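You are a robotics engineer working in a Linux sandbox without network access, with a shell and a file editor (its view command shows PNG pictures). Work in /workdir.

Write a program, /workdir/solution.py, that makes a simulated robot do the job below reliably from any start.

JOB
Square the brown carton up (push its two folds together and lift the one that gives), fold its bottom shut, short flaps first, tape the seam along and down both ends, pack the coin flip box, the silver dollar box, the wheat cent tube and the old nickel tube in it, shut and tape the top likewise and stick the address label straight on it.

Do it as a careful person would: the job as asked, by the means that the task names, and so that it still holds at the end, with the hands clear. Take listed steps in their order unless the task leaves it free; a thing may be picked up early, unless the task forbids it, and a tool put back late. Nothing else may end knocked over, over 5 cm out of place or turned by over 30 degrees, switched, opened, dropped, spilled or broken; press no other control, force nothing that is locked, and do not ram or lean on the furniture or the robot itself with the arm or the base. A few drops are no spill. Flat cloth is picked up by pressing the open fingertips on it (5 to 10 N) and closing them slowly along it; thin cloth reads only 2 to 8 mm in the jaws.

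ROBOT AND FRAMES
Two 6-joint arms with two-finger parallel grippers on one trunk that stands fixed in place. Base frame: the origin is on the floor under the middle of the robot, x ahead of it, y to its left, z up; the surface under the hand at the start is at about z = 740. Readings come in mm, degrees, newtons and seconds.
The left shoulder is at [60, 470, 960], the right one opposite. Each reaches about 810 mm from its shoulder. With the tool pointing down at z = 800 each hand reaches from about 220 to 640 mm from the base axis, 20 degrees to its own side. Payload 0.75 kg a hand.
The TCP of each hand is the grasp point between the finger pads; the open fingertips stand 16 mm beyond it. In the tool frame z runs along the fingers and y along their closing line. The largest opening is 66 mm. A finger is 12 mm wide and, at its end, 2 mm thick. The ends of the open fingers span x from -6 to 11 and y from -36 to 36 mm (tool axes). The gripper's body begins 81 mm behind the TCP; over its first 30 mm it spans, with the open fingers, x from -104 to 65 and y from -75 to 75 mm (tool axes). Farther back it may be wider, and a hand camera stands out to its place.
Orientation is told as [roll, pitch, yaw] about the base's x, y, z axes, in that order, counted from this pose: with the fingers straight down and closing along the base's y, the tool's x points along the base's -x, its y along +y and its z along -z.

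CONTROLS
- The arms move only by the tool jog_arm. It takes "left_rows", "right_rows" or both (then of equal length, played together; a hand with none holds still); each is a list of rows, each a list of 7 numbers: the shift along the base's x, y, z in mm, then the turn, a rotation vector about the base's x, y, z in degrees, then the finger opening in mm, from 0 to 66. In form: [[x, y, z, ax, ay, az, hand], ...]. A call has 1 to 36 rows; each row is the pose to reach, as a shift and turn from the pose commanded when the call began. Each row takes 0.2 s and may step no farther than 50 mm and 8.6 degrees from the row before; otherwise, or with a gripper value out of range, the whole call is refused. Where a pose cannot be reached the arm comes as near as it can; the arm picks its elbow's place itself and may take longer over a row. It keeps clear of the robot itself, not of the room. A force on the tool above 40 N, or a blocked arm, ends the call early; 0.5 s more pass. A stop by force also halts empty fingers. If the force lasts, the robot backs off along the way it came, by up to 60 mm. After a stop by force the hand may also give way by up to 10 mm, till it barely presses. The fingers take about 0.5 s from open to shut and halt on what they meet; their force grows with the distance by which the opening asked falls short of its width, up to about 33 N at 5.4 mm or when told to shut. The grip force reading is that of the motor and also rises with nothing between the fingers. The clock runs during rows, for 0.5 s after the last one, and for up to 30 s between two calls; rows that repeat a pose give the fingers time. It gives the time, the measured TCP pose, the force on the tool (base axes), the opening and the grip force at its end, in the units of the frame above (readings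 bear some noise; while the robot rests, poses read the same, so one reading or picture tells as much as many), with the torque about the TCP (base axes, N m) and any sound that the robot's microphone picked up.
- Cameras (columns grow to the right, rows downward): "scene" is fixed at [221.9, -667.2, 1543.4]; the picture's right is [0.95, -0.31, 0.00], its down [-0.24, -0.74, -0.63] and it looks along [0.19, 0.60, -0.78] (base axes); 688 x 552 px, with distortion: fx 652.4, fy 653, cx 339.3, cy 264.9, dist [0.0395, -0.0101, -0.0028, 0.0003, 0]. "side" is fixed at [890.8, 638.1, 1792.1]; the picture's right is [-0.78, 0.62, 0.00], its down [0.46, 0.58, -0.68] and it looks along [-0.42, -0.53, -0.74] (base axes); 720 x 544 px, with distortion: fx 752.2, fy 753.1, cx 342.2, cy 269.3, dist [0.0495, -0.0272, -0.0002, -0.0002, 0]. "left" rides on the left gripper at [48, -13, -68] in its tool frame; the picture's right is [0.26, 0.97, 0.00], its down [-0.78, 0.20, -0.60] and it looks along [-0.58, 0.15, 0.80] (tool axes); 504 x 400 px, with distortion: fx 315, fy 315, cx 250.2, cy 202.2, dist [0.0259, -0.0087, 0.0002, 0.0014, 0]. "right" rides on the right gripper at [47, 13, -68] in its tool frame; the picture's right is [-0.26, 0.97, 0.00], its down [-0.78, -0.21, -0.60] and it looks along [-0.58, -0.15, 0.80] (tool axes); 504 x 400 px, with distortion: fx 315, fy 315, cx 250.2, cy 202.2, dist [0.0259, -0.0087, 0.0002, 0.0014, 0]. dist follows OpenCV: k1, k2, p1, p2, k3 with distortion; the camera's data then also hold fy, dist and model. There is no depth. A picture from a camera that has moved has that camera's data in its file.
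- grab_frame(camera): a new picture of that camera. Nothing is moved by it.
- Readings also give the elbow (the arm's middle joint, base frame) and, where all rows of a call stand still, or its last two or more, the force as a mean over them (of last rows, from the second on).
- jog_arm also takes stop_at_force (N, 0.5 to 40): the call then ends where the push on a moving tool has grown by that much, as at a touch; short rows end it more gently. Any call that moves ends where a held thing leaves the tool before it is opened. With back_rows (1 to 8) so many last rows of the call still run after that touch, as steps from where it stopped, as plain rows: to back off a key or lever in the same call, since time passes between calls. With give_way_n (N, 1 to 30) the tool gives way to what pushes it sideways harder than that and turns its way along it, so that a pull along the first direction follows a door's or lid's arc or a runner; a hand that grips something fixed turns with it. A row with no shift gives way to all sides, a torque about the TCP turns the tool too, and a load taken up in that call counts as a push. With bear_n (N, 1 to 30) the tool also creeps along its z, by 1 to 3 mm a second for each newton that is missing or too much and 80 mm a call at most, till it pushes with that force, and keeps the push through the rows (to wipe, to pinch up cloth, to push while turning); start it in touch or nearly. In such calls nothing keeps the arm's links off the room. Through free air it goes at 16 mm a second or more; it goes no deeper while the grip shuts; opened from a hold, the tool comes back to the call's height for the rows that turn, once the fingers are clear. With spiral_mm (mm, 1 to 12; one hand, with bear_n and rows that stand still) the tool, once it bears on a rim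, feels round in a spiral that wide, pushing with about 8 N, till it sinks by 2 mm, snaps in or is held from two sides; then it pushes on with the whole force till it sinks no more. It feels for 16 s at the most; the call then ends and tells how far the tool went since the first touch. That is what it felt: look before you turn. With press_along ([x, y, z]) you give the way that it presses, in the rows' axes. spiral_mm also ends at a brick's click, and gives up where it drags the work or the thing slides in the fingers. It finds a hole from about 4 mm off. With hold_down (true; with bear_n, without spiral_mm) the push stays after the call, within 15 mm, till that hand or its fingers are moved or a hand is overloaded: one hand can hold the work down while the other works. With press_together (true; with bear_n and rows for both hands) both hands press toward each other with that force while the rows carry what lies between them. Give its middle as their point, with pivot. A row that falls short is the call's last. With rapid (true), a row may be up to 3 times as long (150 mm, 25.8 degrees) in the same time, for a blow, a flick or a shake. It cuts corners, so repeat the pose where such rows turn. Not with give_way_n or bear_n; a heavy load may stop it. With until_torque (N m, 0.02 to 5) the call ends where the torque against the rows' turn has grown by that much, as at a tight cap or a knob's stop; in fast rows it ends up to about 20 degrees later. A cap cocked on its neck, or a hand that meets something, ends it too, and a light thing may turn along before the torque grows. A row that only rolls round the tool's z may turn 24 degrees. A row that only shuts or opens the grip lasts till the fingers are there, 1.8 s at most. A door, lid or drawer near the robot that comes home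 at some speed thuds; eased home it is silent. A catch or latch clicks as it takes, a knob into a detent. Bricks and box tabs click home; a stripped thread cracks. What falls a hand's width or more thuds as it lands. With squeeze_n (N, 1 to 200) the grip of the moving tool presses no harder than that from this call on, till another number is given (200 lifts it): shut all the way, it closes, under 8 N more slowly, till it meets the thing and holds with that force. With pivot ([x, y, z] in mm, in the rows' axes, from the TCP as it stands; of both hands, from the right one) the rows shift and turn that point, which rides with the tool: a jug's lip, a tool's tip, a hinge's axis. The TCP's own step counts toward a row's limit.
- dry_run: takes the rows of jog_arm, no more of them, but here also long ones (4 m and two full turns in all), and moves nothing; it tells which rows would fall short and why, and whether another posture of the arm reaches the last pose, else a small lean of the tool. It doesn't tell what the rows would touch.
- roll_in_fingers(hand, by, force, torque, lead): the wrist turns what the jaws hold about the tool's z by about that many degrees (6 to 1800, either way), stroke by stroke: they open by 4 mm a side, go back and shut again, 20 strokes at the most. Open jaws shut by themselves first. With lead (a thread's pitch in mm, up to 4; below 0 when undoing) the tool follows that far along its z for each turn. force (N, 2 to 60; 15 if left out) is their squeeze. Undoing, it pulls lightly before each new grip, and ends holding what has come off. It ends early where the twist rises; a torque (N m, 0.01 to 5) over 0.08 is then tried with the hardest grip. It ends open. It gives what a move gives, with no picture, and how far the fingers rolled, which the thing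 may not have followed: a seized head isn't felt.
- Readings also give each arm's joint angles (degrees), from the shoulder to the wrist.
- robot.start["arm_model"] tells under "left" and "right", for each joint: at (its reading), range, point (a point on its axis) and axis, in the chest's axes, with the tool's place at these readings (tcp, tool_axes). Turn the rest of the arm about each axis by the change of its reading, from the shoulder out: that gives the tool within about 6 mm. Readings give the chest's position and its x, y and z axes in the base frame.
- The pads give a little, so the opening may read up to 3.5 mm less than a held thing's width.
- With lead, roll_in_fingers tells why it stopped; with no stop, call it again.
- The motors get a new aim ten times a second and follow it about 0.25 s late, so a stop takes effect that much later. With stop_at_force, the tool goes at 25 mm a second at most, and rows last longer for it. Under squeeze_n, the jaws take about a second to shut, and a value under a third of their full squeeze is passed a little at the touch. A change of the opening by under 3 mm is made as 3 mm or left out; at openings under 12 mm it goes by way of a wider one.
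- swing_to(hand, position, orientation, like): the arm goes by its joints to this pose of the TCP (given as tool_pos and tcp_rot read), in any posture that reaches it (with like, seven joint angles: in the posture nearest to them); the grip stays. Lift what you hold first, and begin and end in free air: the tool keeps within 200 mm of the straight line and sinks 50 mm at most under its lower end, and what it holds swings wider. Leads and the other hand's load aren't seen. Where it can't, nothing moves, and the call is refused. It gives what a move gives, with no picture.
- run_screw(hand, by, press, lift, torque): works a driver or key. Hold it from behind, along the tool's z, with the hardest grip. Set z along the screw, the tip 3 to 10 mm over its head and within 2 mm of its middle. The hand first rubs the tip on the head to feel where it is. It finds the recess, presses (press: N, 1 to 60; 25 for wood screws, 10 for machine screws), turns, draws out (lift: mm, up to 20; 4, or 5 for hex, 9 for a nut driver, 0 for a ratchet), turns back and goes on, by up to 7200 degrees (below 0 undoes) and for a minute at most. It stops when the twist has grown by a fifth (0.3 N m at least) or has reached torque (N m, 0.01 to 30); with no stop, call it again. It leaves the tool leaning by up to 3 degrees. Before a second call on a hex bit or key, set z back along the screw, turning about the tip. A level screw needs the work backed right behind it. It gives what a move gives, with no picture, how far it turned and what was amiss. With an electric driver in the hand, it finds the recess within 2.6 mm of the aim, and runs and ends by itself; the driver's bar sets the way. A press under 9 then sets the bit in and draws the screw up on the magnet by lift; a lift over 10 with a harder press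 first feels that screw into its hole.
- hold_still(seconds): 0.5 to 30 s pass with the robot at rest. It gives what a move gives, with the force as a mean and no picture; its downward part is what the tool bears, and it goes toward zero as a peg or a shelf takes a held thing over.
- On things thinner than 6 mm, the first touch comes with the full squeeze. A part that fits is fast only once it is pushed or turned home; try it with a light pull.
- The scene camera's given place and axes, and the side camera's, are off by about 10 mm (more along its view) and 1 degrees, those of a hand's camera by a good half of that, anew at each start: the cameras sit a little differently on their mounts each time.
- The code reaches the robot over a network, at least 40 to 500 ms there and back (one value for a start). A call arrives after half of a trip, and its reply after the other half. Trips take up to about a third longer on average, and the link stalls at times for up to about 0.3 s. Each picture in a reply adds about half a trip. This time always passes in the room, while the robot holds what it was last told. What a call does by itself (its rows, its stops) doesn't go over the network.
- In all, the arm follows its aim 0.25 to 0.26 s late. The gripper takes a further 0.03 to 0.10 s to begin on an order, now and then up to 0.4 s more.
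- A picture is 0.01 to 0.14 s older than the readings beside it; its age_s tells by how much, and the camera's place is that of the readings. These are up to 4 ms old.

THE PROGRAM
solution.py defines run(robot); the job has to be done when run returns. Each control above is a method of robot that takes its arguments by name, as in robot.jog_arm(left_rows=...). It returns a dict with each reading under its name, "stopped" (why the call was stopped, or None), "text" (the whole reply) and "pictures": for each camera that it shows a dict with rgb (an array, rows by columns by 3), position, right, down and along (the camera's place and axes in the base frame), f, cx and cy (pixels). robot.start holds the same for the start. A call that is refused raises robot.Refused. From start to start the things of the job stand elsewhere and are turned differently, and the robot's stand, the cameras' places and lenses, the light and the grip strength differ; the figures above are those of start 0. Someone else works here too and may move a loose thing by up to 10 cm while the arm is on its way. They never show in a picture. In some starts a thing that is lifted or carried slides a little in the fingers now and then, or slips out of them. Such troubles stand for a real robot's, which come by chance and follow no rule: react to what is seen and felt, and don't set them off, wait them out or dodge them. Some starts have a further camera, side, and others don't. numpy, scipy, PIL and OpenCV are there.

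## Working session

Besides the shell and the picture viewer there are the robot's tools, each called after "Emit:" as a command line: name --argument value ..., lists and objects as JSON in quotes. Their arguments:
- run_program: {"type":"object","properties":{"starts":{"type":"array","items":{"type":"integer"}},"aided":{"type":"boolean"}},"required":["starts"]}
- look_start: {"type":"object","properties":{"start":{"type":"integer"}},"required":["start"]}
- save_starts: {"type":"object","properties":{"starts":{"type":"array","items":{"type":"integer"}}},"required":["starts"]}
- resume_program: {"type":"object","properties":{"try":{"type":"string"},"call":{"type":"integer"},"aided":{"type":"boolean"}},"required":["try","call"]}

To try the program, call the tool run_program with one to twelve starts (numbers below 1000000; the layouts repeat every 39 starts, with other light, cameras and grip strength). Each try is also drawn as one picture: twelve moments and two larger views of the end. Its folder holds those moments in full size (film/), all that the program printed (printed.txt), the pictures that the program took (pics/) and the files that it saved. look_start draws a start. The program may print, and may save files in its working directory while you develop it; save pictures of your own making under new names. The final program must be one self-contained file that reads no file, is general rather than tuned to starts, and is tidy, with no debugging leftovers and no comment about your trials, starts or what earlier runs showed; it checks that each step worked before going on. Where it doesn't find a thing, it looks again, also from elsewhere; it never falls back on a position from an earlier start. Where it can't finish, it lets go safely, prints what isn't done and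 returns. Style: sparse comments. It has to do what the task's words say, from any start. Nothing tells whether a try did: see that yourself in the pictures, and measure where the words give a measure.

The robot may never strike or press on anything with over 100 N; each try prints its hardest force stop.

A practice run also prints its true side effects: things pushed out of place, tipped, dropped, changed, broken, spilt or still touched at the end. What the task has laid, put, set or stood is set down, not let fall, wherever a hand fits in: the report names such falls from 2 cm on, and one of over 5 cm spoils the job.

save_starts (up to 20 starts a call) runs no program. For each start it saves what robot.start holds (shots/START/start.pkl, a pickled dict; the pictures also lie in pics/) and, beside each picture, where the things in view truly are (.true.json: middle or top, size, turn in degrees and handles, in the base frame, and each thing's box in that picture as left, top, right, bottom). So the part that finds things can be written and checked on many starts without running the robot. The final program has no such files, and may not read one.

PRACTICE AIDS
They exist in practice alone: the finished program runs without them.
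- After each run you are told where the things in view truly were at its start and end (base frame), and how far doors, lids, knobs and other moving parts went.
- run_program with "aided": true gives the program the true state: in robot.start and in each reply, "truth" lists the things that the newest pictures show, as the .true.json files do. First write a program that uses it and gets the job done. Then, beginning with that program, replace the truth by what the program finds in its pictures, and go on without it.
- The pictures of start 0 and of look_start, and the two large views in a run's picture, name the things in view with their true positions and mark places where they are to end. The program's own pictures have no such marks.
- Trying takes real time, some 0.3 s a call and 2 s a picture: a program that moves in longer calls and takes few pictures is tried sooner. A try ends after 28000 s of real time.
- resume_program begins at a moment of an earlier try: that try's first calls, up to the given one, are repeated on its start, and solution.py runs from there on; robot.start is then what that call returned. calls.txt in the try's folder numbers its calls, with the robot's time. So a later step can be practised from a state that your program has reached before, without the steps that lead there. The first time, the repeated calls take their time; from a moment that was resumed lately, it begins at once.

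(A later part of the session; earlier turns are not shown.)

Emit:
run_program --starts '[87,119,120,52,56,100,74,77]' --aided true

```text
start 87: the program ran to its end; ended at 578 s after 240 calls; force stops 0; side effects: none; picture: runs/100_start87/film.png
truly, at the start (base frame, mm): brown carton middle [420.0, -157.0, 742.0], turned -93.0 degrees; coin flip box middle [422.0, 107.0, 768.0], turned 2.0 degrees; brown carton inside top [378.0, -155.0, 818.0], turned -93.0 degrees; silver dollar box middle [425.0, 15.0, 761.0], turned 2.0 degrees; wheat cent tube middle [279.0, 59.0, 762.0], turned 2.0 degrees; old nickel tube middle [339.0, 61.0, 762.0], turned 2.0 degrees; address label middle [566.0, 144.0, 815.0], turned -105.0 degrees; brown carton left bottom flap middle [339.0, -118.0, 748.0], turned to 0.0 degrees (shut 90.0, open 0.0); brown carton front bottom flap middle [334.0, -153.0, 742.0], turned to 0.0 degrees (shut 90.0, open 0.0); brown carton left wall middle [422.0, -122.0, 748.0], turned to 2.0 degrees (shut 90.0, open 0.0); goods board middle [361.0, 61.0, 744.0], turned 2.0 degrees; brown carton back bottom flap middle [327.0, -303.0, 751.0], turned to 0.0 degrees (shut 90.0, open 0.0); brown carton back wall middle [413.0, -307.0, 751.0], turned to 178.0 degrees (shut 90.0, open 0.0); brown carton right bottom flap middle [329.0, -338.0, 744.0], turned to -0.0 degrees (shut 90.0, open 0.0); brown carton left top flap middle [504.0, -125.0, 748.0], turned to 0.0 degrees (shut 90.0, open 0.0); brown carton front top flap middle [506.0, -161.0, 742.0], turned to 0.0 degrees (shut 90.0, open 0.0)
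truly, at the end (base frame, mm): brown carton middle [497.0, -128.0, 864.0], turned 120.0 degrees; coin flip box middle [422.0, 107.0, 768.0], turned 2.0 degrees; silver dollar box middle [430.0, 40.0, 761.0], turned -4.0 degrees; wheat cent tube middle [279.0, 59.0, 762.0], turned 2.0 degrees; old nickel tube middle [339.0, 61.0, 762.0], turned 2.0 degrees; address label middle [566.0, 144.0, 815.0], turned -105.0 degrees; brown carton right bottom flap middle [395.0, -104.0, 910.0], turned to 87.8 degrees (shut 90.0, open 0.0); brown carton back bottom flap middle [392.0, -192.0, 935.0], turned to 53.3 degrees (shut 90.0, open 0.0); brown carton right wall middle [375.0, -71.0, 864.0], turned to 90.8 degrees (shut 90.0, open 0.0); brown carton back wall middle [366.0, -208.0, 864.0], turned to 89.2 degrees (shut 90.0, open 0.0); brown carton front bottom flap middle [471.0, -143.0, 935.0], turned to 53.1 degrees (shut 90.0, open 0.0); brown carton right top flap middle [375.0, -71.0, 782.0], turned to -0.0 degrees (shut 90.0, open 0.0); brown carton left bottom flap middle [468.0, -232.0, 908.0], turned to 91.1 degrees (shut 90.0, open 0.0); brown carton back top flap middle [365.0, -208.0, 778.0], turned to -0.8 degrees (shut 90.0, open 0.0); brown carton left wall middle [488.0, -264.0, 864.0], turned to 90.8 degrees (shut 90.0, open 0.0); red tape gun middle [450.0, -488.0, 769.0], turned 8.0 degrees
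truly, parts that move: brown carton left bottom flap turns from 90 (shut) to 0 (open) degrees: 0 at the start, -1.7 to 153.9 on the way, 91.1 at the end; brown carton front bottom flap turns from 90 (shut) to 0 (open) degrees: 0 at the start, -2.9 to 90.3 on the way, 53.1 at the end; brown carton left wall turns from 90 (shut) to 0 (open) degrees: 2 at the start, 2 to 135 on the way, 90.8 at the end; brown carton back bottom flap turns from 90 (shut) to 0 (open) degrees: 0 at the start, -2.4 to 90.4 on the way, 53.3 at the end; brown carton back wall turns from 90 (shut) to 0 (open) degrees: 178 at the start, 45 to 178 on the way, 89.2 at the end; brown carton right bottom flap turns from 90 (shut) to 0 (open) degrees: -0 at the start, -1.6 to 142.9 on the way, 87.8 at the end; brown carton left top flap turns from 90 (shut) to 0 (open) degrees: 0 at the start, 0 to 0 on the way, -0 at the end; brown carton front top flap turns from 90 (shut) to 0 (open) degrees: 0 at the start, 0 to 1.7 on the way, 1.6 at the end

start 119: the program ran to its end; ended at 1332 s after 575 calls; force stops 0; side effects: none; picture: runs/100_start119/film.png
truly, at the start (base frame, mm): brown carton middle [433.0, -208.0, 742.0], turned -92.0 degrees; coin flip box middle [340.0, 139.0, 768.0], turned 93.0 degrees; brown carton inside top [391.0, -207.0, 818.0], turned -92.0 degrees; silver dollar box middle [431.0, 144.0, 761.0], turned 93.0 degrees; wheat cent tube middle [391.0, -2.0, 762.0], turned 93.0 degrees; old nickel tube middle [388.0, 58.0, 762.0], turned 93.0 degrees; address label middle [543.0, 27.0, 815.0], turned -75.0 degrees; brown carton left bottom flap middle [352.0, -171.0, 748.0], turned to 0.0 degrees (shut 90.0, open 0.0); brown carton front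 bottom flap middle [347.0, -206.0, 742.0], turned to 0.0 degrees (shut 90.0, open 0.0); brown carton left wall middle [434.0, -173.0, 748.0], turned to 2.0 degrees (shut 90.0, open 0.0); brown carton back bottom flap middle [343.0, -356.0, 751.0], turned to 0.0 degrees (shut 90.0, open 0.0); goods board middle [387.0, 80.0, 744.0], turned 93.0 degrees; brown carton back wall middle [429.0, -358.0, 751.0], turned to 178.0 degrees (shut 90.0, open 0.0); brown carton left top flap middle [517.0, -176.0, 748.0], turned to 0.0 degrees (shut 90.0, open 0.0); brown carton front top flap middle [520.0, -211.0, 742.0], turned to 0.0 degrees (shut 90.0, open 0.0); brown carton right bottom flap middle [346.0, -391.0, 744.0], turned to -0.0 degrees (shut 90.0, open 0.0)
truly, at the end (base frame, mm): brown carton middle [391.0, -246.0, 790.0], turned 126.0 degrees; address label middle [436.0, -213.0, 840.0], turned -144.0 degrees; red tape gun middle [443.0, -541.0, 769.0], turned 17.0 degrees; brown carton left top flap middle [496.0, -261.0, 834.0], turned to 90.0 degrees (shut 90.0, open 0.0); brown carton front top flap middle [422.0, -224.0, 838.0], turned to 90.3 degrees (shut 90.0, open 0.0); brown carton left wall middle [518.0, -292.0, 790.0], turned to 89.3 degrees (shut 90.0, open 0.0); brown carton back top flap middle [484.0, -178.0, 838.0], turned to 90.1 degrees (shut 90.0, open 0.0)
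truly, parts that move: brown carton left bottom flap turns from 90 (shut) to 0 (open) degrees: 0 at the start, -2.8 to 134.5 on the way, 89.7 at the end; brown carton front bottom flap turns from 90 (shut) to 0 (open) degrees: 0 at the start, -2.9 to 90.3 on the way, 90 at the end; brown carton left wall turns from 90 (shut) to 0 (open) degrees: 2 at the start, 2 to 135 on the way, 89.3 at the end; brown carton back bottom flap turns from 90 (shut) to 0 (open) degrees: 0 at the start, -1.8 to 90.3 on the way, 90 at the end; brown carton back wall turns from 90 (shut) to 0 (open) degrees: 178 at the start, 45 to 178 on the way, 90.7 at the end; brown carton left top flap turns from 90 (shut) to 0 (open) degrees: 0 at the start, -1.7 to 139.9 on the way, 90 at the end; brown carton front top flap turns from 90 (shut) to 0 (open) degrees: 0 at the start, 0 to 90.5 on the way, 90.3 at the end; brown carton right bottom flap turns from 90 (shut) to 0 (open) degrees: -0 at the start, -1.5 to 154.1 on the way, 89.8 at the end

start 120: the program ran to its end; ended at 1071 s after 486 calls; force stops 0; side effects: none; picture: runs/100_start120/film.png
truly, at the start (base frame, mm): brown carton middle [476.0, -214.0, 742.0], turned -110.0 degrees; coin flip box middle [319.0, 148.0, 768.0], turned 86.0 degrees; brown carton inside top [437.0, -199.0, 818.0], turned -110.0 degrees; silver dollar box middle [411.0, 142.0, 761.0], turned 86.0 degrees; wheat cent tube middle [352.0, 2.0, 762.0], turned 86.0 degrees; old nickel tube middle [356.0, 61.0, 762.0], turned 86.0 degrees; address label middle [517.0, 36.0, 815.0], turned -78.0 degrees; brown carton left bottom flap middle [411.0, -153.0, 748.0], turned to 0.0 degrees (shut 90.0, open 0.0); brown carton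 front bottom flap middle [395.0, -185.0, 742.0], turned to 0.0 degrees (shut 90.0, open 0.0); brown carton left wall middle [488.0, -181.0, 748.0], turned to 2.0 degrees (shut 90.0, open 0.0); brown carton back bottom flap middle [345.0, -326.0, 751.0], turned to 0.0 degrees (shut 90.0, open 0.0); goods board middle [359.0, 83.0, 744.0], turned 86.0 degrees; brown carton back wall middle [426.0, -355.0, 751.0], turned to 178.0 degrees (shut 90.0, open 0.0); brown carton right bottom flap middle [337.0, -360.0, 744.0], turned to -0.0 degrees (shut 90.0, open 0.0); brown carton left top flap middle [566.0, -208.0, 748.0], turned to 0.0 degrees (shut 90.0, open 0.0); brown carton right wall middle [414.0, -388.0, 744.0], turned to 2.0 degrees (shut 90.0, open 0.0)
truly, at the end (base frame, mm): brown carton middle [371.0, -241.0, 790.0], turned 125.0 degrees; address label middle [411.0, -210.0, 840.0], turned -145.0 degrees; red tape gun middle [449.0, -583.0, 769.0], turned 27.0 degrees; brown carton left top flap middle [476.0, -257.0, 834.0], turned to 90.0 degrees (shut 90.0, open 0.0); brown carton front top flap middle [402.0, -219.0, 838.0], turned to 90.3 degrees (shut 90.0, open 0.0); brown carton left wall middle [498.0, -288.0, 790.0], turned to 89.5 degrees (shut 90.0, open 0.0); brown carton back top flap middle [465.0, -174.0, 838.0], turned to 90.2 degrees (shut 90.0, open 0.0); brown carton front bottom flap middle [402.0, -219.0, 742.0], turned to 90.0 degrees (shut 90.0, open 0.0)
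truly, parts that move: brown carton left bottom flap turns from 90 (shut) to 0 (open) degrees: 0 at the start, -1.2 to 154.5 on the way, 89.7 at the end; brown carton front bottom flap turns from 90 (shut) to 0 (open) degrees: 0 at the start, -1.4 to 90.3 on the way, 90 at the end; brown carton left wall turns from 90 (shut) to 0 (open) degrees: 2 at the start, 2 to 135 on the way, 89.5 at the end; brown carton back bottom flap turns from 90 (shut) to 0 (open) degrees: 0 at the start, -1.7 to 90.3 on the way, 90 at the end; brown carton back wall turns from 90 (shut) to 0 (open) degrees: 178 at the start, 45 to 178 on the way, 90.5 at the end; brown carton right bottom flap turns from 90 (shut) to 0 (open) degrees: -0 at the start, -1.8 to 154 on the way, 89.8 at the end; brown carton left top flap turns from 90 (shut) to 0 (open) degrees: 0 at the start, -2.7 to 139.7 on the way, 90 at the end; brown carton right wall turns from 90 (shut) to 0 (open) degrees: 2 at the start, 2 to 135 on the way, 89.5 at the end

start 52: the program ran to its end; ended at 1423 s after 542 calls; force stops 0; side effects: none; picture: runs/100_start52/film.png
truly, at the start (base frame, mm): brown carton middle [429.0, -141.0, 742.0], turned -108.0 degrees; coin flip box middle [391.0, 61.0, 768.0], turned -99.0 degrees; brown carton inside top [389.0, -128.0, 818.0], turned -108.0 degrees; silver dollar box middle [300.0, 75.0, 761.0], turned -99.0 degrees; wheat cent tube middle [370.0, 210.0, 762.0], turned -99.0 degrees; old nickel tube middle [361.0, 151.0, 762.0], turned -99.0 degrees; address label middle [517.0, 120.0, 815.0], turned -97.0 degrees; goods board middle [357.0, 129.0, 744.0], turned -99.0 degrees; brown carton back wall middle [382.0, -283.0, 751.0],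 turned to 178.0 degrees (shut 90.0, open 0.0); brown carton back bottom flap middle [300.0, -256.0, 751.0], turned to 0.0 degrees (shut 90.0, open 0.0); brown carton front bottom flap middle [347.0, -114.0, 742.0], turned to 0.0 degrees (shut 90.0, open 0.0); brown carton right bottom flap middle [292.0, -291.0, 744.0], turned to -0.0 degrees (shut 90.0, open 0.0); brown carton right wall middle [370.0, -317.0, 744.0], turned to 2.0 degrees (shut 90.0, open 0.0); brown carton left bottom flap middle [362.0, -82.0, 748.0], turned to 0.0 degrees (shut 90.0, open 0.0); brown carton left wall middle [440.0, -108.0, 748.0], turned to 2.0 degrees (shut 90.0, open 0.0); brown carton back top flap middle [463.0, -311.0, 751.0], turned to 0.0 degrees (shut 90.0, open 0.0)
truly, at the end (base frame, mm): brown carton middle [383.0, -216.0, 790.0], turned 123.0 degrees; address label middle [427.0, -185.0, 840.0], turned -147.0 degrees; red tape gun middle [461.0, -534.0, 769.0], turned 5.0 degrees; brown carton left top flap middle [487.0, -235.0, 834.0], turned to 90.0 degrees (shut 90.0, open 0.0); brown carton front top flap middle [415.0, -195.0, 838.0], turned to 90.3 degrees (shut 90.0, open 0.0); brown carton left wall middle [508.0, -267.0, 790.0], turned to 89.4 degrees (shut 90.0, open 0.0)
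truly, parts that move: brown carton back wall turns from 90 (shut) to 0 (open) degrees: 178 at the start, 45 to 178 on the way, 90.6 at the end; brown carton back bottom flap turns from 90 (shut) to 0 (open) degrees: 0 at the start, -2.4 to 90.4 on the way, 90 at the end; brown carton front bottom flap turns from 90 (shut) to 0 (open) degrees: 0 at the start, -1.2 to 90.3 on the way, 90 at the end; brown carton right bottom flap turns from 90 (shut) to 0 (open) degrees: -0 at the start, -2.1 to 155 on the way, 89.7 at the end; brown carton right wall turns from 90 (shut) to 0 (open) degrees: 2 at the start, 2 to 135 on the way, 89.4 at the end; brown carton left bottom flap turns from 90 (shut) to 0 (open) degrees: 0 at the start, -1.2 to 156.5 on the way, 89.7 at the end; brown carton left wall turns from 90 (shut) to 0 (open) degrees: 2 at the start, 2 to 135 on the way, 89.4 at the end; brown carton back top flap turns from 90 (shut) to 0 (open) degrees: 0 at the start, -3.7 to 90.4 on the way, 90.1 at the end

start 56: the program ran to its end; ended at 998 s after 354 calls; force stops 0; side effects: none; picture: runs/100_start56/film.png
truly, at the start (base frame, mm): brown carton middle [370.0, -188.0, 742.0], turned -102.0 degrees; coin flip box middle [408.0, 92.0, 768.0], turned -85.0 degrees; brown carton inside top [329.0, -179.0, 818.0], turned -102.0 degrees; silver dollar box middle [317.0, 84.0, 761.0], turned -85.0 degrees; wheat cent tube middle [352.0, 231.0, 762.0], turned -85.0 degrees; old nickel tube middle [358.0, 171.0, 762.0], turned -85.0 degrees; address label middle [527.0, 124.0, 815.0], turned -119.0 degrees; brown carton left wall middle [377.0, -154.0, 748.0], turned to 2.0 degrees (shut 90.0, open 0.0); brown carton left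 top flap middle [458.0, -172.0, 748.0], turned to 0.0 degrees (shut 90.0, open 0.0); brown carton left bottom flap middle [297.0, -136.0, 748.0], turned to 0.0 degrees (shut 90.0, open 0.0); brown carton front top flap middle [454.0, -207.0, 742.0], turned to 0.0 degrees (shut 90.0, open 0.0); brown carton front bottom flap middle [286.0, -170.0, 742.0], turned to 0.0 degrees (shut 90.0, open 0.0); brown carton back wall middle [338.0, -335.0, 751.0], turned to 178.0 degrees (shut 90.0, open 0.0); goods board middle [359.0, 150.0, 744.0], turned -85.0 degrees; brown carton back top flap middle [422.0, -353.0, 751.0], turned to 0.0 degrees (shut 90.0, open 0.0); carton leaflet middle [628.0, -232.0, 873.0], turned -102.0 degrees
truly, at the end (base frame, mm): brown carton middle [433.0, -170.0, 742.0], turned 114.0 degrees; coin flip box middle [408.0, 92.0, 768.0], turned -85.0 degrees; brown carton inside top [471.0, -153.0, 818.0], turned 114.0 degrees; silver dollar box middle [317.0, 84.0, 761.0], turned -85.0 degrees; wheat cent tube middle [352.0, 231.0, 762.0], turned -85.0 degrees; old nickel tube middle [358.0, 171.0, 762.0], turned -85.0 degrees; address label middle [527.0, 124.0, 815.0], turned -119.0 degrees; brown carton back top flap middle [355.0, -207.0, 892.0], turned to 5.7 degrees (shut 90.0, open 0.0); brown carton back wall middle [433.0, -172.0, 895.0], turned to 89.2 degrees (shut 90.0, open 0.0); brown carton right top flap middle [313.0, -103.0, 818.0], turned to 1.5 degrees (shut 90.0, open 0.0); brown carton left top flap middle [402.0, -306.0, 819.0], turned to 1.3 degrees (shut 90.0, open 0.0); brown carton back bottom flap middle [478.0, -152.0, 857.0], turned to 89.6 degrees (shut 90.0, open 0.0); brown carton right wall middle [388.0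, -68.0, 819.0], turned to 90.8 degrees (shut 90.0, open 0.0); brown carton right bottom flap middle [444.0, -86.0, 818.0], turned to 89.8 degrees (shut 90.0, open 0.0); brown carton front top flap middle [354.0, -205.0, 742.0], turned to 0.6 degrees (shut 90.0, open 0.0); brown carton left wall middle [478.0, -273.0, 819.0], turned to 90.8 degrees (shut 90.0, open 0.0)
truly, parts that move: brown carton left wall turns from 90 (shut) to 0 (open) degrees: 2 at the start, 2 to 135 on the way, 90.8 at the end; brown carton left top flap turns from 90 (shut) to 0 (open) degrees: 0 at the start, 0 to 1.5 on the way, 1.3 at the end; brown carton left bottom flap turns from 90 (shut) to 0 (open) degrees: 0 at the start, -1.6 to 153.4 on the way, 90 at the end; brown carton front top flap turns from 90 (shut) to 0 (open) degrees: 0 at the start, -0.6 to 1.8 on the way, 0.6 at the end; brown carton front bottom flap turns from 90 (shut) to 0 (open) degrees: 0 at the start, -0.6 to 90.3 on the way, 90.1 at the end; brown carton back wall turns from 90 (shut) to 0 (open) degrees: 178 at the start, 45 to 178 on the way, 89.2 at the end; brown carton back top flap turns from 90 (shut) to 0 (open) degrees: 0 at the start, -2.5 to 6.3 on the way, 5.7 at the end; brown carton back bottom flap turns from 90 (shut) to 0 (open) degrees: 0 at the start, -6.3 to 90.3 on the way, 89.6 at the end

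start 100: the program ran to its end; ended at 881 s after 395 calls; force stops 0; side effects: none; picture: runs/100_start100/film.png
truly, at the start (base frame, mm): brown carton middle [432.0, -71.0, 742.0], turned -91.0 degrees; coin flip box middle [382.0, 232.0, 768.0], turned -88.0 degrees; brown carton inside top [390.0, -70.0, 818.0], turned -91.0 degrees; silver dollar box middle [290.0, 229.0, 761.0], turned -88.0 degrees; wheat cent tube middle [334.0, 374.0, 762.0], turned -88.0 degrees; old nickel tube middle [336.0, 314.0, 762.0], turned -88.0 degrees; address label middle [572.0, 190.0, 815.0], turned -110.0 degrees; goods board middle [336.0, 292.0, 744.0], turned -88.0 degrees; brown carton left bottom flap middle [350.0, -34.0, 748.0], turned to 0.0 degrees (shut 90.0, open 0.0); brown carton front bottom flap middle [346.0, -69.0, 742.0], turned to 0.1 degrees (shut 90.0, open 0.0); brown carton left wall middle [433.0, -36.0, 748.0], turned to 2.0 degrees (shut 90.0, open 0.0); brown carton back bottom flap middle [343.0, -219.0, 751.0], turned to 0.0 degrees (shut 90.0, open 0.0); brown carton back wall middle [429.0, -221.0, 751.0], turned to 178.0 degrees (shut 90.0, open 0.0); brown carton right bottom flap middle [346.0, -254.0, 744.0], turned to -0.0 degrees (shut 90.0, open 0.0); brown carton left top flap middle [515.0, -38.0, 748.0], turned to 0.0 degrees (shut 90.0, open 0.0); brown carton front top flap middle [518.0, -73.0, 742.0], turned to 0.1 degrees (shut 90.0, open 0.0)
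truly, at the end (base frame, mm): brown carton middle [464.0, -9.0, 864.0], turned 121.0 degrees; coin flip box middle [382.0, 232.0, 768.0], turned -88.0 degrees; silver dollar box middle [290.0, 229.0, 761.0], turned -88.0 degrees; wheat cent tube middle [334.0, 374.0, 762.0], turned -88.0 degrees; old nickel tube middle [336.0, 314.0, 762.0], turned -88.0 degrees; address label middle [572.0, 190.0, 815.0], turned -110.0 degrees; brown carton back bottom flap middle [356.0, -67.0, 935.0], turned to 53.2 degrees (shut 90.0, open 0.0); brown carton right bottom flap middle [358.0, 16.0, 909.0], turned to 88.8 degrees (shut 90.0, open 0.0); brown carton front bottom flap middle [438.0, -25.0, 935.0], turned to 53.3 degrees (shut 90.0, open 0.0); brown carton back wall middle [330.0, -83.0, 864.0], turned to 92.6 degrees (shut 90.0, open 0.0); brown carton left bottom flap middle [436.0, -108.0, 909.0], turned to 88.8 degrees (shut 90.0, open 0.0); brown carton right wall middle [339.0, 50.0, 864.0], turned to 87.4 degrees (shut 90.0, open 0.0); brown carton left wall middle [455.0, -142.0, 864.0], turned to 87.4 degrees (shut 90.0, open 0.0); brown carton back top flap middle [329.0, -83.0, 778.0], turned to -0.5 degrees (shut 90.0, open 0.0); brown carton right top flap middle [339.0, 50.0, 782.0], turned to -0.0 degrees (shut 90.0, open 0.0); brown carton left top flap middle [455.0, -142.0, 782.0], turned to 0.0 degrees (shut 90.0, open 0.0)
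truly, parts that move: brown carton left bottom flap turns from 90 (shut) to 0 (open) degrees: 0 at the start, -0.5 to 153.1 on the way, 88.8 at the end; brown carton front bottom flap turns from 90 (shut) to 0 (open) degrees: 0.1 at the start, -0.4 to 90.3 on the way, 53.3 at the end; brown carton left wall turns from 90 (shut) to 0 (open) degrees: 2 at the start, 2 to 135 on the way, 87.4 at the end; brown carton back bottom flap turns from 90 (shut) to 0 (open) degrees: 0 at the start, -1.7 to 90.3 on the way, 53.2 at the end; brown carton back wall turns from 90 (shut) to 0 (open) degrees: 178 at the start, 45 to 178 on the way, 92.6 at the end; brown carton right bottom flap turns from 90 (shut) to 0 (open) degrees: -0 at the start, -0 to 154.1 on the way, 88.8 at the end; brown carton left top flap turns from 90 (shut) to 0 (open) degrees: 0 at the start, 0 to 0 on the way, 0 at the end; brown carton front top flap turns from 90 (shut) to 0 (open) degrees: 0.1 at the start, 0.1 to 2.4 on the way, 2.4 at the end

start 74: the program ran to its end; ended at 1463 s after 632 calls; force stops 0; side effects: none; picture: runs/100_start74/film.png
truly, at the start (base frame, mm): brown carton middle [451.0, -81.0, 742.0], turned -84.0 degrees; coin flip box middle [325.0, 411.0, 768.0], turned 77.0 degrees; brown carton inside top [409.0, -86.0, 818.0], turned -84.0 degrees; silver dollar box middle [414.0, 390.0, 761.0], turned 77.0 degrees; wheat cent tube middle [334.0, 261.0, 762.0], turned 77.0 degrees; old nickel tube middle [348.0, 320.0, 762.0], turned 77.0 degrees; address label middle [576.0, 206.0, 815.0], turned -99.0 degrees; brown carton left bottom flap middle [365.0, -55.0, 748.0], turned to 0.0 degrees (shut 90.0, open 0.0); brown carton front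 bottom flap middle [365.0, -91.0, 742.0], turned to 0.0 degrees (shut 90.0, open 0.0); brown carton left wall middle [447.0, -46.0, 748.0], turned to 2.0 degrees (shut 90.0, open 0.0); brown carton left top flap middle [529.0, -37.0, 748.0], turned to 0.0 degrees (shut 90.0, open 0.0); brown carton front top flap middle [536.0, -71.0, 742.0], turned to 0.0 degrees (shut 90.0, open 0.0); brown carton back bottom flap middle [382.0, -240.0, 751.0], turned to 0.0 degrees (shut 90.0, open 0.0); goods board middle [353.0, 341.0, 744.0], turned 77.0 degrees; brown carton back wall middle [467.0, -230.0, 751.0], turned to 178.0 degrees (shut 90.0, open 0.0); brown carton right bottom flap middle [390.0, -274.0, 744.0], turned to -0.0 degrees (shut 90.0, open 0.0)
truly, at the end (base frame, mm): brown carton middle [364.0, -194.0, 790.0], turned 125.0 degrees; address label middle [576.0, 206.0, 815.0], turned -99.0 degrees; brown carton right top flap middle [384.0, -89.0, 834.0], turned to 89.7 degrees (shut 90.0, open 0.0); brown carton right wall middle [362.0, -58.0, 790.0], turned to 89.3 degrees (shut 90.0, open 0.0); brown carton back top flap middle [457.0, -126.0, 838.0], turned to 90.0 degrees (shut 90.0, open 0.0); brown carton front top flap middle [395.0, -172.0, 838.0], turned to 90.0 degrees (shut 90.0, open 0.0); brown carton back wall middle [489.0, -104.0, 790.0], turned to 90.7 degrees (shut 90.0, open 0.0); brown carton left top flap middle [469.0, -209.0, 834.0], turned to 89.7 degrees (shut 90.0, open 0.0); brown carton left wall middle [491.0, -240.0, 790.0], turned to 89.3 degrees (shut 90.0, open 0.0); red tape gun middle [466.0, -446.0, 769.0], turned 21.0 degrees; label feeder middle [602.0, 202.0, 777.0], turned -99.0 degrees; carton leaflet middle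 [722.0, -107.0, 873.0], turned -88.0 degrees; goods board middle [353.0, 341.0, 744.0], turned 77.0 degrees
truly, parts that move: brown carton left bottom flap turns from 90 (shut) to 0 (open) degrees: 0 at the start, -1.9 to 155.7 on the way, 89.7 at the end; brown carton front bottom flap turns from 90 (shut) to 0 (open) degrees: 0 at the start, -1.1 to 90.3 on the way, 90.1 at the end; brown carton left wall turns from 90 (shut) to 0 (open) degrees: 2 at the start, 2 to 135 on the way, 89.3 at the end; brown carton left top flap turns from 90 (shut) to 0 (open) degrees: 0 at the start, -2.8 to 139.7 on the way, 89.7 at the end; brown carton front top flap turns from 90 (shut) to 0 (open) degrees: 0 at the start, -0.6 to 90.5 on the way, 90 at the end; brown carton back bottom flap turns from 90 (shut) to 0 (open) degrees: 0 at the start, -1.7 to 90.3 on the way, 90 at the end; brown carton back wall turns from 90 (shut) to 0 (open) degrees: 178 at the start, 45 to 178 on the way, 90.7 at the end; brown carton right bottom flap turns from 90 (shut) to 0 (open) degrees: -0 at the start, -1.3 to 153.9 on the way, 89.7 at the end

start 77: the program ran to its end; ended at 550 s after 260 calls; force stops 0; side effects: swap carton is still touched; swap carton left is still touched; picture: runs/100_start77/film.png
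truly, at the start (base frame, mm): brown carton middle [437.0, -20.0, 742.0], turned -68.0 degrees; coin flip box middle [312.0, 366.0, 768.0], turned 110.0 degrees; brown carton inside top [398.0, -36.0, 818.0], turned -68.0 degrees; silver dollar box middle [398.0, 398.0, 761.0], turned 110.0 degrees; wheat cent tube middle [402.0, 246.0, 762.0], turned 110.0 degrees; old nickel tube middle [381.0, 302.0, 762.0], turned 110.0 degrees; address label middle [583.0, 251.0, 815.0], turned -56.0 degrees; brown carton left bottom flap middle [347.0, -19.0, 748.0], turned to 0.0 degrees (shut 90.0, open 0.0); brown carton front bottom flap middle [357.0, -53.0, 742.0], turned to 0.0 degrees (shut 90.0, open 0.0); brown carton left wall middle [423.0, 12.0, 748.0], turned to 2.0 degrees (shut 90.0, open 0.0); brown carton left top flap middle [500.0, 43.0, 748.0], turned to 0.0 degrees (shut 90.0, open 0.0); brown carton back bottom flap middle [413.0, -192.0, 751.0], turned to 0.0 degrees (shut 90.0, open 0.0); brown carton front top flap middle [517.0, 12.0, 742.0], turned to 0.0 degrees (shut 90.0, open 0.0); goods board middle [374.0, 323.0, 744.0], turned 110.0 degrees; brown carton back wall middle [493.0, -159.0, 751.0], turned to 178.0 degrees (shut 90.0, open 0.0); brown carton right wall middle [507.0, -192.0, 744.0], turned to 2.0 degrees (shut 90.0, open 0.0)
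truly, at the end (base frame, mm): brown carton middle [390.0, 60.0, 742.0], turned -64.0 degrees; coin flip box middle [312.0, 366.0, 768.0], turned 110.0 degrees; brown carton inside top [352.0, 42.0, 818.0], turned -64.0 degrees; silver dollar box middle [398.0, 398.0, 761.0], turned 110.0 degrees; wheat cent tube middle [402.0, 246.0, 762.0], turned 110.0 degrees; old nickel tube middle [381.0, 302.0, 762.0], turned 110.0 degrees; address label middle [583.0, 251.0, 815.0], turned -56.0 degrees; brown carton left wall middle [374.0, 92.0, 748.0], turned to 2.0 degrees (shut 90.0, open 0.0); brown carton right wall middle [471.0, -106.0, 744.0], turned to 2.0 degrees (shut 90.0, open 0.0); brown carton left bottom flap middle [300.0, 55.0, 748.0], turned to 0.0 degrees (shut 90.0, open 0.0); brown carton left top flap middle [448.0, 128.0, 748.0], turned to 0.0 degrees (shut 90.0, open 0.0); brown carton right top flap middle [545.0, -69.0, 744.0], turned to -0.0 degrees (shut 90.0, open 0.0); brown carton back wall middle [456.0, -74.0, 751.0], turned to 178.0 degrees (shut 90.0, open 0.0); brown carton right bottom flap middle [397.0, -142.0, 744.0], turned to -0.0 degrees (shut 90.0, open 0.0); brown carton front bottom flap middle [312.0, 22.0, 742.0], turned to 0.1 degrees (shut 90.0, open 0.0); brown carton back top flap middle [533.0, -36.0, 751.0], turned to 0.2 degrees (shut 90.0, open 0.0)
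truly, parts that move: brown carton left bottom flap turns from 90 (shut) to 0 (open) degrees: 0 at the start, 0 to 0 on the way, 0 at the end; brown carton front bottom flap turns from 90 (shut) to 0 (open) degrees: 0 at the start, 0 to 0.1 on the way, 0.1 at the end; brown carton left wall turns from 90 (shut) to 0 (open) degrees: 2 at the start, 2 to 2 on the way, 2 at the end; brown carton left top flap turns from 90 (shut) to 0 (open) degrees: 0 at the start, 0 to 0 on the way, 0 at the end; brown carton back bottom flap turns from 90 (shut) to 0 (open) degrees: 0 at the start, 0 to 0.2 on the way, 0.2 at the end; brown carton front top flap turns from 90 (shut) to 0 (open) degrees: 0 at the start, 0 to 0 on the way, 0 at the end; brown carton back wall turns from 90 (shut) to 0 (open) degrees: 178 at the start, 178 to 178 on the way, 178 at the end; brown carton right wall turns from 90 (shut) to 0 (open) degrees: 2 at the start, 2 to 2 on the way, 2 at the end
```

```bash
cd /workdir; sort -n /tmp/memlog | tail -1; for s in 87 100; do echo "-- $s"; sed -n '/== 0/,$p' runs/100_start$s/out.txt | tr -s ' ' | cut -c1-190; done
```

```text
2556
-- 87
SAVED 0 call 48 t 101.1 == 0 survey done, real 427
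#56 carton [ 414.6 -233.4 -92. ] m17 err [-1.5 -1.5 1. ] 
 buckle [30. 18. 42.] 4 real 4.4 opened [ -2.3 -86.1 123.7] [ 1.7 -0.7 1.4]
#70 sleeve [ 425.6 -187.1 -88.2 84.9] true m17 ([429.0, -188.0, 742.0], -88.0, 0) 83.9 96.1 83.9
#88 box [ 430.5 -170.9 119.8 95. -1.7 -2.7 -1.7 -4. ] m18 true l-0(-0,-3,0) r1(3,-4,0) n-0(1,-1,0) f0(2,-5,0)
SAVED 1 call 88 t 237.4 == 1 square_up done, real 169
#99 box [ 433.5 -166.2 118.1 92.7 -1.9 61.5 -1.1 -6.1] m20 true l-0(-2,-3,0) r64(2,-3,0) n-0(1,-2,0) f-1(0,-5,0)
#114 box [ 430.4 -171.8 121.3 94.1 -2.2 63.1 -1.5 -6.7] m18 true l-0(-3,-5,0) r64(2,-4,0) n-1(0,-3,0) f-1(-1,-7,0)
#125 box [ 429.7 -170.4 118.2 92.1 62. 61.8 -3.9 -5.4] m22 true l65(-2,-2,0) r64(3,-2,0) n-1(-0,-1,0) f-1(1,-4,0)
#135 box [ 431.9 -179.8 118.1 92.6 61.5 108.4 -1.8 -6.8] m23 true l64(-1,-4,0) r110(2,-4,0) n-1(1,-2,0) f-1(0,-6,0)
#139 STOP stopped in row 3 (right hand): the held thing left the tool; the commanded pose is now the measured one
#146 box [ 423.9 -167. 117.2 92. 78.3 89.5 -2.3 -5.9] m23 true l80(-0,-4,0) r91(3,-4,0) n-1(1,-2,0) f-1(1,-5,0)
#158 box [ 428.5 -173.4 121. 92.2 77.9 88.2 -2.3 -5.6] m24 true l80(-0,-4,0) r91(4,-3,0) n-2(1,-2,0) f-1(2,-6,0)
#184 box [ 429. -173. 120.8 89.8 89.2 90. -23.6 87.3] m23 true l91(-4,-5,0) r91(-1,-4,0) n90(-2,-2,0) f90(-4,-6,0)
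 TROUBLE shut_long_flaps a long flap stands open
#197 box [ 425.6 -167.6 120.2 88.7 92.6 89.6 -23.6 49. ] m17 true l88(1,-5,0) r91(5,-6,0) n53(3,-3,0) f53(3,-7,0)
 TROUBLE shut_long_flaps the flap is not between the fingers
#215 box [ 425.4 -167.7 120.4 88.5 93.7 86.2 -23.9 49.2] m17 true l88(1,-5,0) r91(5,-5,0) n53(3,-3,0) f53(4,-7,0)
 TROUBLE shut_long_flaps the flap is not between the fingers
#234 box [ 425.5 -167. 120.3 88.3 94.6 86.9 -24.1 49.3] m17 true l88(2,-5,0) r91(5,-5,0) n53(3,-3,0) f53(5,-6,0)
 TROUBLE shut_long_flaps the flap is not between the fingers
save(str(i)); say(f'== {i} {step.__name__} done, real {time.time()-t0:.0f}')
 ~~~~^^
 File "/workdir/dev/sol.py", line 2137, in close
 self.attempt(self.hold_seam if held else self.shut_long_flaps, tries=4, then=self.look_again)
 ~~~~~~~~~~~~^^^^^^^^^^^^^^^^^^^^^^^^^^^^^^^^^^^^^^^^^^^^^^^^^^^^^^^^^^^^^^^^^^^^^^^^^^^^^^^^^
 File "/workdir/dev/sol.py", line 1802, in attempt
 return step(*arguments)
 File "/workdir/dev/sol.py", line 2017, in shut_long_flaps
 self.pinch(left, pinch)
 ~~~~~~~~~~^^^^^^^^^^^^^
 File "/workdir/dev/sol.py", line 1845, in pinch
 raise Failed('the flap is not between the fingers')
sol.Failed: the flap is not between the fingers

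doubts [] times {'swing_to': [6.0, 5.0, 6.0, 0.0], 'jog_arm': [157.0, 517.0, 571.0, 336.0], 'grab_frame': [77.0, 83.0, 0.0, 0.0]}
-- 100
SAVED 0 call 48 t 87.7 == 0 survey done, real 388
#53 carton [ 429.7 -145.3 -90.3] m19 err [-1. 0.7 0.7] 
#60 carton [ 398.4 -112.5 -90.1] m20 err [-1.3 0.5 0.9] 
#68 carton [ 398.3 -111. -90.2] m17 err [-1.4 2. 0.8] 
 buckle [ 0. 18. -42.] 4 real 3.6 opened [ -0.4 -87.1 123.9] [-2. 0.6 -0.4]
#82 sleeve [399.6 -26. -90.7 79.5] true m23 ([399.0, -28.0, 742.0], -91.0, 0) 79.3 100.7 79.3
#99 box [ 447.4 -166.6 125.7 100.5 -1.3 -1.3 0.7 -3.5] m22 true l0(-1,-2,0) r0(2,-0,0) n-1(0,1,0) f0(0,-3,0)
SAVED 1 call 99 t 235.1 == 1 square_up done, real 245
#118 box [ 438.6 -151.7 126.2 92.7 0.2 61. 0.4 -2.7] m25 true l0(-1,-1,0) r62(3,0,0) n0(1,1,0) f0(1,-2,0)
#129 box [ 438.3 -152.1 125.7 92.3 62.7 61. -1.1 -2.8] m27 true l64(-2,-0,0) r62(2,-0,0) n-1(-0,2,0) f-0(1,-2,0)
#133 STOP stopped in row 7 (right hand): the held thing left the tool; the commanded pose is now the measured one
#140 box [ 441.3 -158.6 125.5 92.1 62.8 96.5 -0.9 -3. ] m28 true l64(-1,-0,0) r98(3,-0,0) n-1(-0,2,0) f-0(1,-2,0)
#144 STOP stopped in row 7 (right hand): the held thing left the tool; the commanded pose is now the measured one
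#151 box [ 433.8 -150.4 124.6 92.3 95.9 83.9 -0.5 -2.8] m27 true l97(-1,-0,0) r85(3,-0,0) n-1(1,2,0) f-0(1,-3,0)
#175 box [ 433.4 -150.8 124.1 92.7 89.8 92.8 89.4 88.5] m25 true l90(-3,-2,0) r90(1,1,0) n90(-1,1,0) f90(-0,-2,0)
#180 gun [ 363.9 -488. 21.4] m36 err [5.9 3. 1.4] 
 grip r 22.1 10.6N #184 STOP stopped in row 12 (right hand): the held thing left the tool; the commanded pose is now the measured one
 TROUBLE present_gun the load has slipped out of the fingers
#196 gun [ 370.2 -505.8 21.2] m44 err 
#201 gun [ 372.3 -505.7 22.7] m34 err [5.3 4.3 2.7] 
 grip r 22.4 11.2N grip r 21.8 22.1N gun in hand [-5.3 45.5] 33.741463
 true gun tilt (90, 0)
 heard 0 0
 TROUBLE the tape does not take
#224 gun [ 371.7 -483.1 21.1] m37 err [4.7 2.9 1.1] 
#231 box [365.2 -46.9 126.7 92.4 89.2 93.7 54. 52.3] m25 true l89(-4,-3,0) r89(-0,-0,0) n53(-2,1,0) f53(-1,-3,0)
#255 box [376.5 -47.6 124.5 93.4 89.9 93.5 87.3 88.4] m25 true l90(-2,-2,0) r90(2,-0,0) n90(0,1,0) f90(-0,-3,0)
#260 gun [ 372. -483.2 20.9] m37 err [5. 2.8 0.9] 
 grip r 21.8 11.9N grip r 21.8 21.5N gun in hand [-7.9 44.2] 36.306602
 true gun tilt (89, 0)
 TROUBLE the tape gun cannot be led along the seam
#279 gun [ 366.6 -486.3 21.4] m36 err [4.6 2.7 1.4] 
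#285 box [374.6 -46.9 124.2 92.5 86.9 86.9 53.5 50.6] m25 true l89(-1,-1,0) r89(3,-1,0) n53(2,1,0) f53(1,-4,0)
#309 box [389.3 -47.8 122.6 93.8 91.2 93.6 87.6 88.8] m24 true l90(-3,-2,0) r90(2,0,0) n90(1,1,0) f90(-2,-2,0)
#314 gun [ 367.2 -486.5 21.4] m36 err [5.2 2.5 1.4] 
 grip r 21.8 10.7N grip r 21.8 22.0N gun in hand [-5.2 44.1] 37.8436
 true gun tilt (90, 0)
 TROUBLE the tape gun cannot be led along the seam
#333 gun [ 365.8 -488.1 22.1] m36 err [4.8 2.9 1.1] 
#339 box [386.4 -47.8 122.3 92.6 96. 93.9 54.2 51.1] m25 true l89(-1,-1,0) r89(3,-2,0) n53(1,1,0) f53(0,-3,0)
#365 box [399.1 -46.7 121.6 93.9 93. 92.1 89.2 88.5] m25 true l90(-2,-2,0) r90(1,1,0) n90(-0,1,0) f90(-2,-3,0)
#370 gun [ 366.6 -487.6 22.5] m36 err [5.6 3.4 1.5] 
 grip r 22.1 10.7N grip r 21.8 22.0N gun in hand [-12. 50.9] 36.28169
 true gun tilt (95, 0)
 TROUBLE the tape gun cannot be led along the seam
#389 gun [ 369.2 -485.7 21.3] m36 err [5.2 3.3 1.3] 
#395 box [396.2 -45.3 120.9 92.8 94.3 96.5 53.9 51.6] m26 true l89(-1,0,0) r89(3,-1,0) n53(2,1,0) f53(-0,-2,0)
Traceback (most recent call last):
 File "/workdir/dev/dev.py", line 83, in go
 t0=time.time(); step(); s.save(str(i)); say(f'== {i} {step.__name__} done, real {time.time()-t0:.0f}')
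 ~~~~^^
 File "/workdir/dev/sol.py", line 2146, in close
 raise Failed('the tape does not hold the flaps')
sol.Failed: the tape does not hold the flaps

doubts [] times {'swing_to': [11.0, 13.0, 9.0, 0.0], 'jog_arm': [257.0, 948.0, 871.0, 596.0], 'grab_frame': [127.0, 111.0, 0.0, 0.0]}
```

```bash
cd /workdir; ls runs/100_start100 | tr '\n' ' '; sed -n '176,215p' runs/100_start100/calls.txt | cut -c1-220; cat tools/shots.py
```

```text
calls.txt film film.png log.pkl out.txt pics printed.txt rests.pkl shots.pkl solution.py st_0.pkl st_1.pkl 176 396.7 s jog_arm
177 397.9 s jog_arm
178 398.0 s grab_frame
179 398.2 s grab_frame
180 398.4 s grab_frame
181 402.0 s jog_arm
182 403.0 s jog_arm
183 405.4 s jog_arm
184 409.2 s jog_arm
185 410.7 s jog_arm
186 412.3 s jog_arm
187 413.1 s swing_to
188 421.0 s jog_arm
189 422.2 s jog_arm
190 423.8 s jog_arm
191 427.2 s jog_arm
192 427.4 s grab_frame
193 431.9 s jog_arm
194 432.0 s grab_frame
195 432.2 s grab_frame
196 432.4 s grab_frame
197 438.5 s jog_arm
198 439.7 s jog_arm
199 439.8 s grab_frame
200 440.0 s grab_frame
201 440.2 s grab_frame
202 443.5 s jog_arm
203 446.1 s jog_arm
204 450.8 s jog_arm
205 452.0 s jog_arm
206 453.4 s jog_arm
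207 458.2 s jog_arm
208 460.9 s jog_arm
209 461.7 s swing_to
210 462.7 s jog_arm
211 462.8 s grab_frame
212 465.3 s jog_arm
213 473.2 s jog_arm
214 478.4 s jog_arm
215 480.1 s jog_arm
"""shots.py run n1 n2 ...: montage of logged pictures"""
import sys; sys.path.insert(0,'/workdir/dev')
import os; os.chdir('/tmp')
from dev import *
ims=[]
for arg in sys.argv[1:]:
    if 'start' in arg: S=pickle.load(open(f'/workdir/runs/{arg}/log.pkl','rb'))[1]; continue
    n,*crop=arg.split(':'); d=min(S,key=lambda d:abs(d['n']-int(n))); im=cv2.imdecode(d['rgb'],1)
    if crop: x,y,w=map(int,crop[0].split(',')); im=im[y:y+w*4//5,x:x+w]
    im=cv2.resize(im,(500,400),interpolation=cv2.INTER_CUBIC); cv2.putText(im,f"{d['n']} {d['name']}",(4,14),0,.5,(255,255,0),1); ims.append(im)
while len(ims)%3: ims.append(0*ims[0])
cv2.imwrite('/workdir/v/a.jpg',np.vstack([np.hstack(ims[i:i+3]) for i in range(0,len(ims),3)])[...,::-1])
```

```bash
cd /workdir; for s in 56 77; do echo "-- $s"; sed -n '/== 0/,$p' runs/100_start$s/out.txt | tr -s ' ' | cut -c1-190 | grep -v "^ *File\|^ *~~\|^ *\^"; done
```

```text
-- 56
SAVED 0 call 48 t 99.6 == 0 survey done, real 435
#53 carton [ 355.5 -261.1 -102.3] m21 err [ 1.1 0.2 -0.3] 
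#60 carton [ 370.9 -271.9 -102.6] m18 err [0.8 1.1 0.4] 
#68 carton [ 371.2 -270.6 -102.3] m17 err [1.1 2.5 0.7] 
 buckle [30. 24. 63.] 4 real 3.8 opened [-18.1 -84.6 123.4] [-0.4 -1.4 -0.2]
#82 sleeve [ 392. -193.7 -99.5 80.3] true m21 ([390.0, -197.0, 742.0], -101.0, 0) 81.0 99.0 81.0
#99 box [ 371.3 -215. 117.3 101.6 1.1 -2.3 1. -3.6] m24 true l0(0,-1,0) r1(4,0,0) n0(0,1,0) f0(4,-2,0)
SAVED 1 call 99 t 262.8 == 1 square_up done, real 213
#118 box [ 364.4 -199.7 118. 91.6 -0.6 59.3 0.1 -3.9] m24 true l-1(0,1,0) r63(3,-2,0) n0(1,2,0) f0(2,-3,0)
#129 box [ 366.9 -197.9 117.8 92.1 61.4 59.7 -2.4 -3.2] m28 true l63(-0,2,0) r62(3,1,0) n-1(1,3,0) f-0(1,-1,0)
#133 STOP stopped in row 2 (right hand): the held thing left the tool; the commanded pose is now the measured one
#140 box [ 372.4 -209.3 118.2 92.4 59.9 72.3 -2. -3.5] m29 true l63(-1,1,0) r75(3,1,0) n-1(1,3,0) f-0(1,-1,0)
#144 STOP stopped in row 4 (right hand): the held thing left the tool; the commanded pose is now the measured one
#151 box [ 366.7 -196. 118. 92.1 93.1 71.8 -2.4 -3.9] m26 true l97(-0,1,0) r75(4,0,0) n-1(1,2,0) f-0(1,-1,0)
#155 STOP stopped in row 9 (right hand): the held thing left the tool; the commanded pose is now the measured one
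#162 box [ 370.9 -206.2 118.5 91.5 80.2 96. -2.3 -3. ] m29 true l82(-0,1,0) r98(3,0,0) n-1(0,3,0) f-0(2,-2,0)
#190 box [ 369.6 -208.7 117.5 91.3 94. 91.6 87.7 88.2] m25 true l90(-4,-1,0) r90(-0,0,0) n90(0,2,0) f90(-4,-2,0)
#195 gun [ 313.9 -623.4 15.6] m43 err [5.9 0.6 0.6] 
 grip r 22.0 9.2N grip r 21.7 32.1N gun in hand [-9.5 44.2] 33.422535
 true gun tilt (88, 0)
 heard 6 0
 at left wall err [2.9 3. 3. ] 211
 heard 11 0
 heard 12 1
#221 gun [ 322.2 -623.1 16.4] m42 err [5.2 0.9 1.4] 
#228 box [ 369.3 -204.4 117.8 89.7 90. 90. 90. 90. ] m31 true l90(1,1,0) r90(4,2,0) n90(2,3,0) f90(2,-0,0)
 tape [15. 12. 13. 13.]
 tape [88. 85. 87. 85. 86. 87. 84. 84. 85. 86. 86. 86. 85. 86. 86. 87. 88. 87. 88. 87. 87.]
 tape [93. 87. 85. 85.]
SAVED 2 call 230 t 593.6 == 2 close done, real 409
#245 roll 0 [ 414. -178.4 116.1 90. 90. 90. 90. 90. ] m6 true l90(-0,2,0) r90(4,1,0) n90(3,4,0) f90(1,-0,0)
 TROUBLE flip the carton has not turned over
#255 roll 0 [ 414.5 -177.6 116.6 90. 90. 90. 90. 90. ] m5 true l90(0,1,0) r90(4,3,0) n90(3,4,0) f90(2,0,0)
#264 box [ 369.8 -199.3 116.4 89.7 90. 90. 90. 90. ] m31 true l90(1,1,0) r90(4,3,0) n90(2,4,0) f90(3,-0,0)
#279 roll 1 [ 399.4 -185.2 114. 90. 90. 90. 90. 90. ] m13 true l90(-1,-82,89) r90(3,-80,89) f90(3,-10,17)
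 TROUBLE flip the carton has not turned over
#289 roll 1 [ 399.6 -184.4 114.2 90. 90. 90. 90. 90. ] m12 true l90(0,-82,89) f90(4,-9,17)
#304 roll 1 [ 399.8 -184.1 114.5 90. 90. 90. 90. 90. ] m13 true l90(1,-82,89) f90(4,-9,17)
 TROUBLE flip the carton has not turned over
#314 roll 1 [ 399.8 -184.2 114.5 90. 90. 90. 90. 90. ] m13 true l90(1,-82,89) f90(4,-9,17)
#329 roll 1 [ 400. -184. 114.1 90. 90. 90. 90. 90. ] m13 true l90(1,-82,89) f90(4,-9,17)
 TROUBLE flip the carton has not turned over
#339 roll 1 [ 400.5 -184.2 114.2 90. 90. 90. 90. 90. ] m13 true l90(1,-81,89) f90(3,-8,17)
#354 roll 1 [ 399.8 -184.2 114.6 90. 90. 90. 90. 90. ] m13 true l90(1,-81,89) f90(3,-9,17)
 TROUBLE flip the carton has not turned over
Traceback (most recent call last):
sol.Failed: the carton has not turned over

doubts [] times {'swing_to': [5.0, 6.0, 5.0, 0.0], 'jog_arm': [229.0, 924.0, 991.0, 631.0], 'grab_frame': [120.0, 128.0, 0.0, 0.0]}
-- 77
SAVED 0 call 48 t 89.2 == 0 survey done, real 358
#53 carton [466.1 -89.2 -67.6] m17 err [1. 0.4 0.4] 
#60 carton [421.7 -10. -67.4] m20 err [1.6 1.6 0.6] 
#68 carton [422.4 -8.3 -67.5] m18 err [2.3 3.2 0.5] 
 buckle [ 0. 18. -42.] 4 real 4.5 #73 STOP stopped in row 9 (right hand): the arm was blocked; the commanded pose is now the measured one
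 TROUBLE go_on stopped in row 9 (right hand): the arm was blocked; the commanded pose is now the measured one
#90 carton [419. -7.8 -64.3] m20 err [1.3 2.1 0.7] 
#90 sleeve [386.5 59.7 -64.3 0. ] true m20 ([386.0, 58.0, 742.0], -65.0, 0) 2.0 178.0 2.0
#98 carton [419.6 -6.7 -64.3] m17 err [1.9 3.3 0.7] 
 buckle [ 0. 18. -42.] 4 real 3.1 #103 STOP stopped in row 9 (right hand): the arm was blocked; the commanded pose is now the measured one
 TROUBLE go_on stopped in row 9 (right hand): the arm was blocked; the commanded pose is now the measured one
#120 carton [415. -5.3 -61.6] m21 err [0.8 1.9 0.4] 
#120 sleeve [379.3 60.7 -61.6 0. ] true m21 ([379.0, 59.0, 742.0], -62.0, 0) 2.0 178.0
#128 carton [415. -4.7 -61.3] m17 err [0.8 2.6 0.7] 
 TROUBLE go_on the left arm cannot follow that line
#144 carton [415.1 -5.2 -61.7] m21 err [0.9 2.1 0.3] 
#144 sleeve [379.5 60.8 -61.7 0. ] true m21 ([379.0, 59.0, 742.0], -62.0, 0) 2.0 178.0
#153 carton [414.9 -4.8 -61.3] m17 err [0.7 2.5 0.7] 
 buckle [ 30. 36. -102.] 4 real 3.2 #158 STOP stopped in row 8 (right hand): the arm was blocked (hand on something outside); the commanded pose is now the measured one
 TROUBLE go_on stopped in row 8 (right hand): the arm was blocked (hand on something outside); the commanded pose is now the measured one
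#175 carton [418.1 -4. -64.2] m20 err [ 1.3 1.4 -0.2] 
#175 sleeve [385.4 63.5 -64.2 0. ] true m20 ([384.0, 62.0, 742.0], -64.0, 0) 2.0 178.0
#183 carton [418.1 -2.9 -64. ] m17 err [1.3 2.5 0. ] 
 buckle [ -0. 18. -42.] 4 real 0.3 #188 STOP stopped in row 8 (right hand): the arm was blocked; the commanded pose is now the measured one
 TROUBLE go_on stopped in row 8 (right hand): the arm was blocked; the commanded pose is now the measured one
#205 carton [414.2 0.1 -60.9] m20 err [-0.2 1.7 0.1] 
#205 sleeve [377.7 65.6 -60.9 0. ] true m20 ([378.0, 64.0, 742.0], -61.0, 0) 2.0 178.0 2.0
#210 carton [415.9 -0.5 -61. ] m18 err [1.5 1.1 0. ] 
#217 carton [432.5 -28.9 -61.1] m20 err [ 0.1 1.7 -0.1] 
#225 carton [432.5 -27.9 -61.1] m18 err [ 0.1 2.7 -0.1] 
 buckle [30. 18. 42.] 4 real 4.6 #230 STOP stopped in row 8 (right hand): the arm was blocked (hand on something outside); the commanded pose is now the measured one
 TROUBLE go_on stopped in row 8 (right hand): the arm was blocked (hand on something outside); the commanded pose is now the measured one
#247 carton [428.4 -17.1 -63.4] m20 err [0.6 1.3 0.6] 
#247 sleeve [394.8 49.9 -63.4 0. ] true m20 ([395.0, 49.0, 742.0], -64.0, 0) 2.0 178.0
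#255 carton [430.6 -15.5 -63.8] m18 err [2.7 2.9 0.2] 
 buckle [ 0. 18. -42.] 4 real 2.1 #260 STOP stopped in row 8 (right hand): the arm was blocked; the commanded pose is now the measured one
 TROUBLE go_on stopped in row 8 (right hand): the arm was blocked; the commanded pose is now the measured one
or arm, run in zip(self.arms, runs)}, step=10)
 self.play(steps, rest, **options)
 self.check(reply, list(steps))
 super().check(reply,arms)
 raise Failed(stopped or 'the arm fell short of its way')
sol.Failed: stopped in row 8 (right hand): the arm was blocked; the commanded pose is now the measured one

doubts [] times {'swing_to': [14.0, 14.0, 12.0, 0.0], 'jog_arm': [155.0, 474.0, 538.0, 342.0], 'grab_frame': [91.0, 85.0, 0.0, 0.0]}
```

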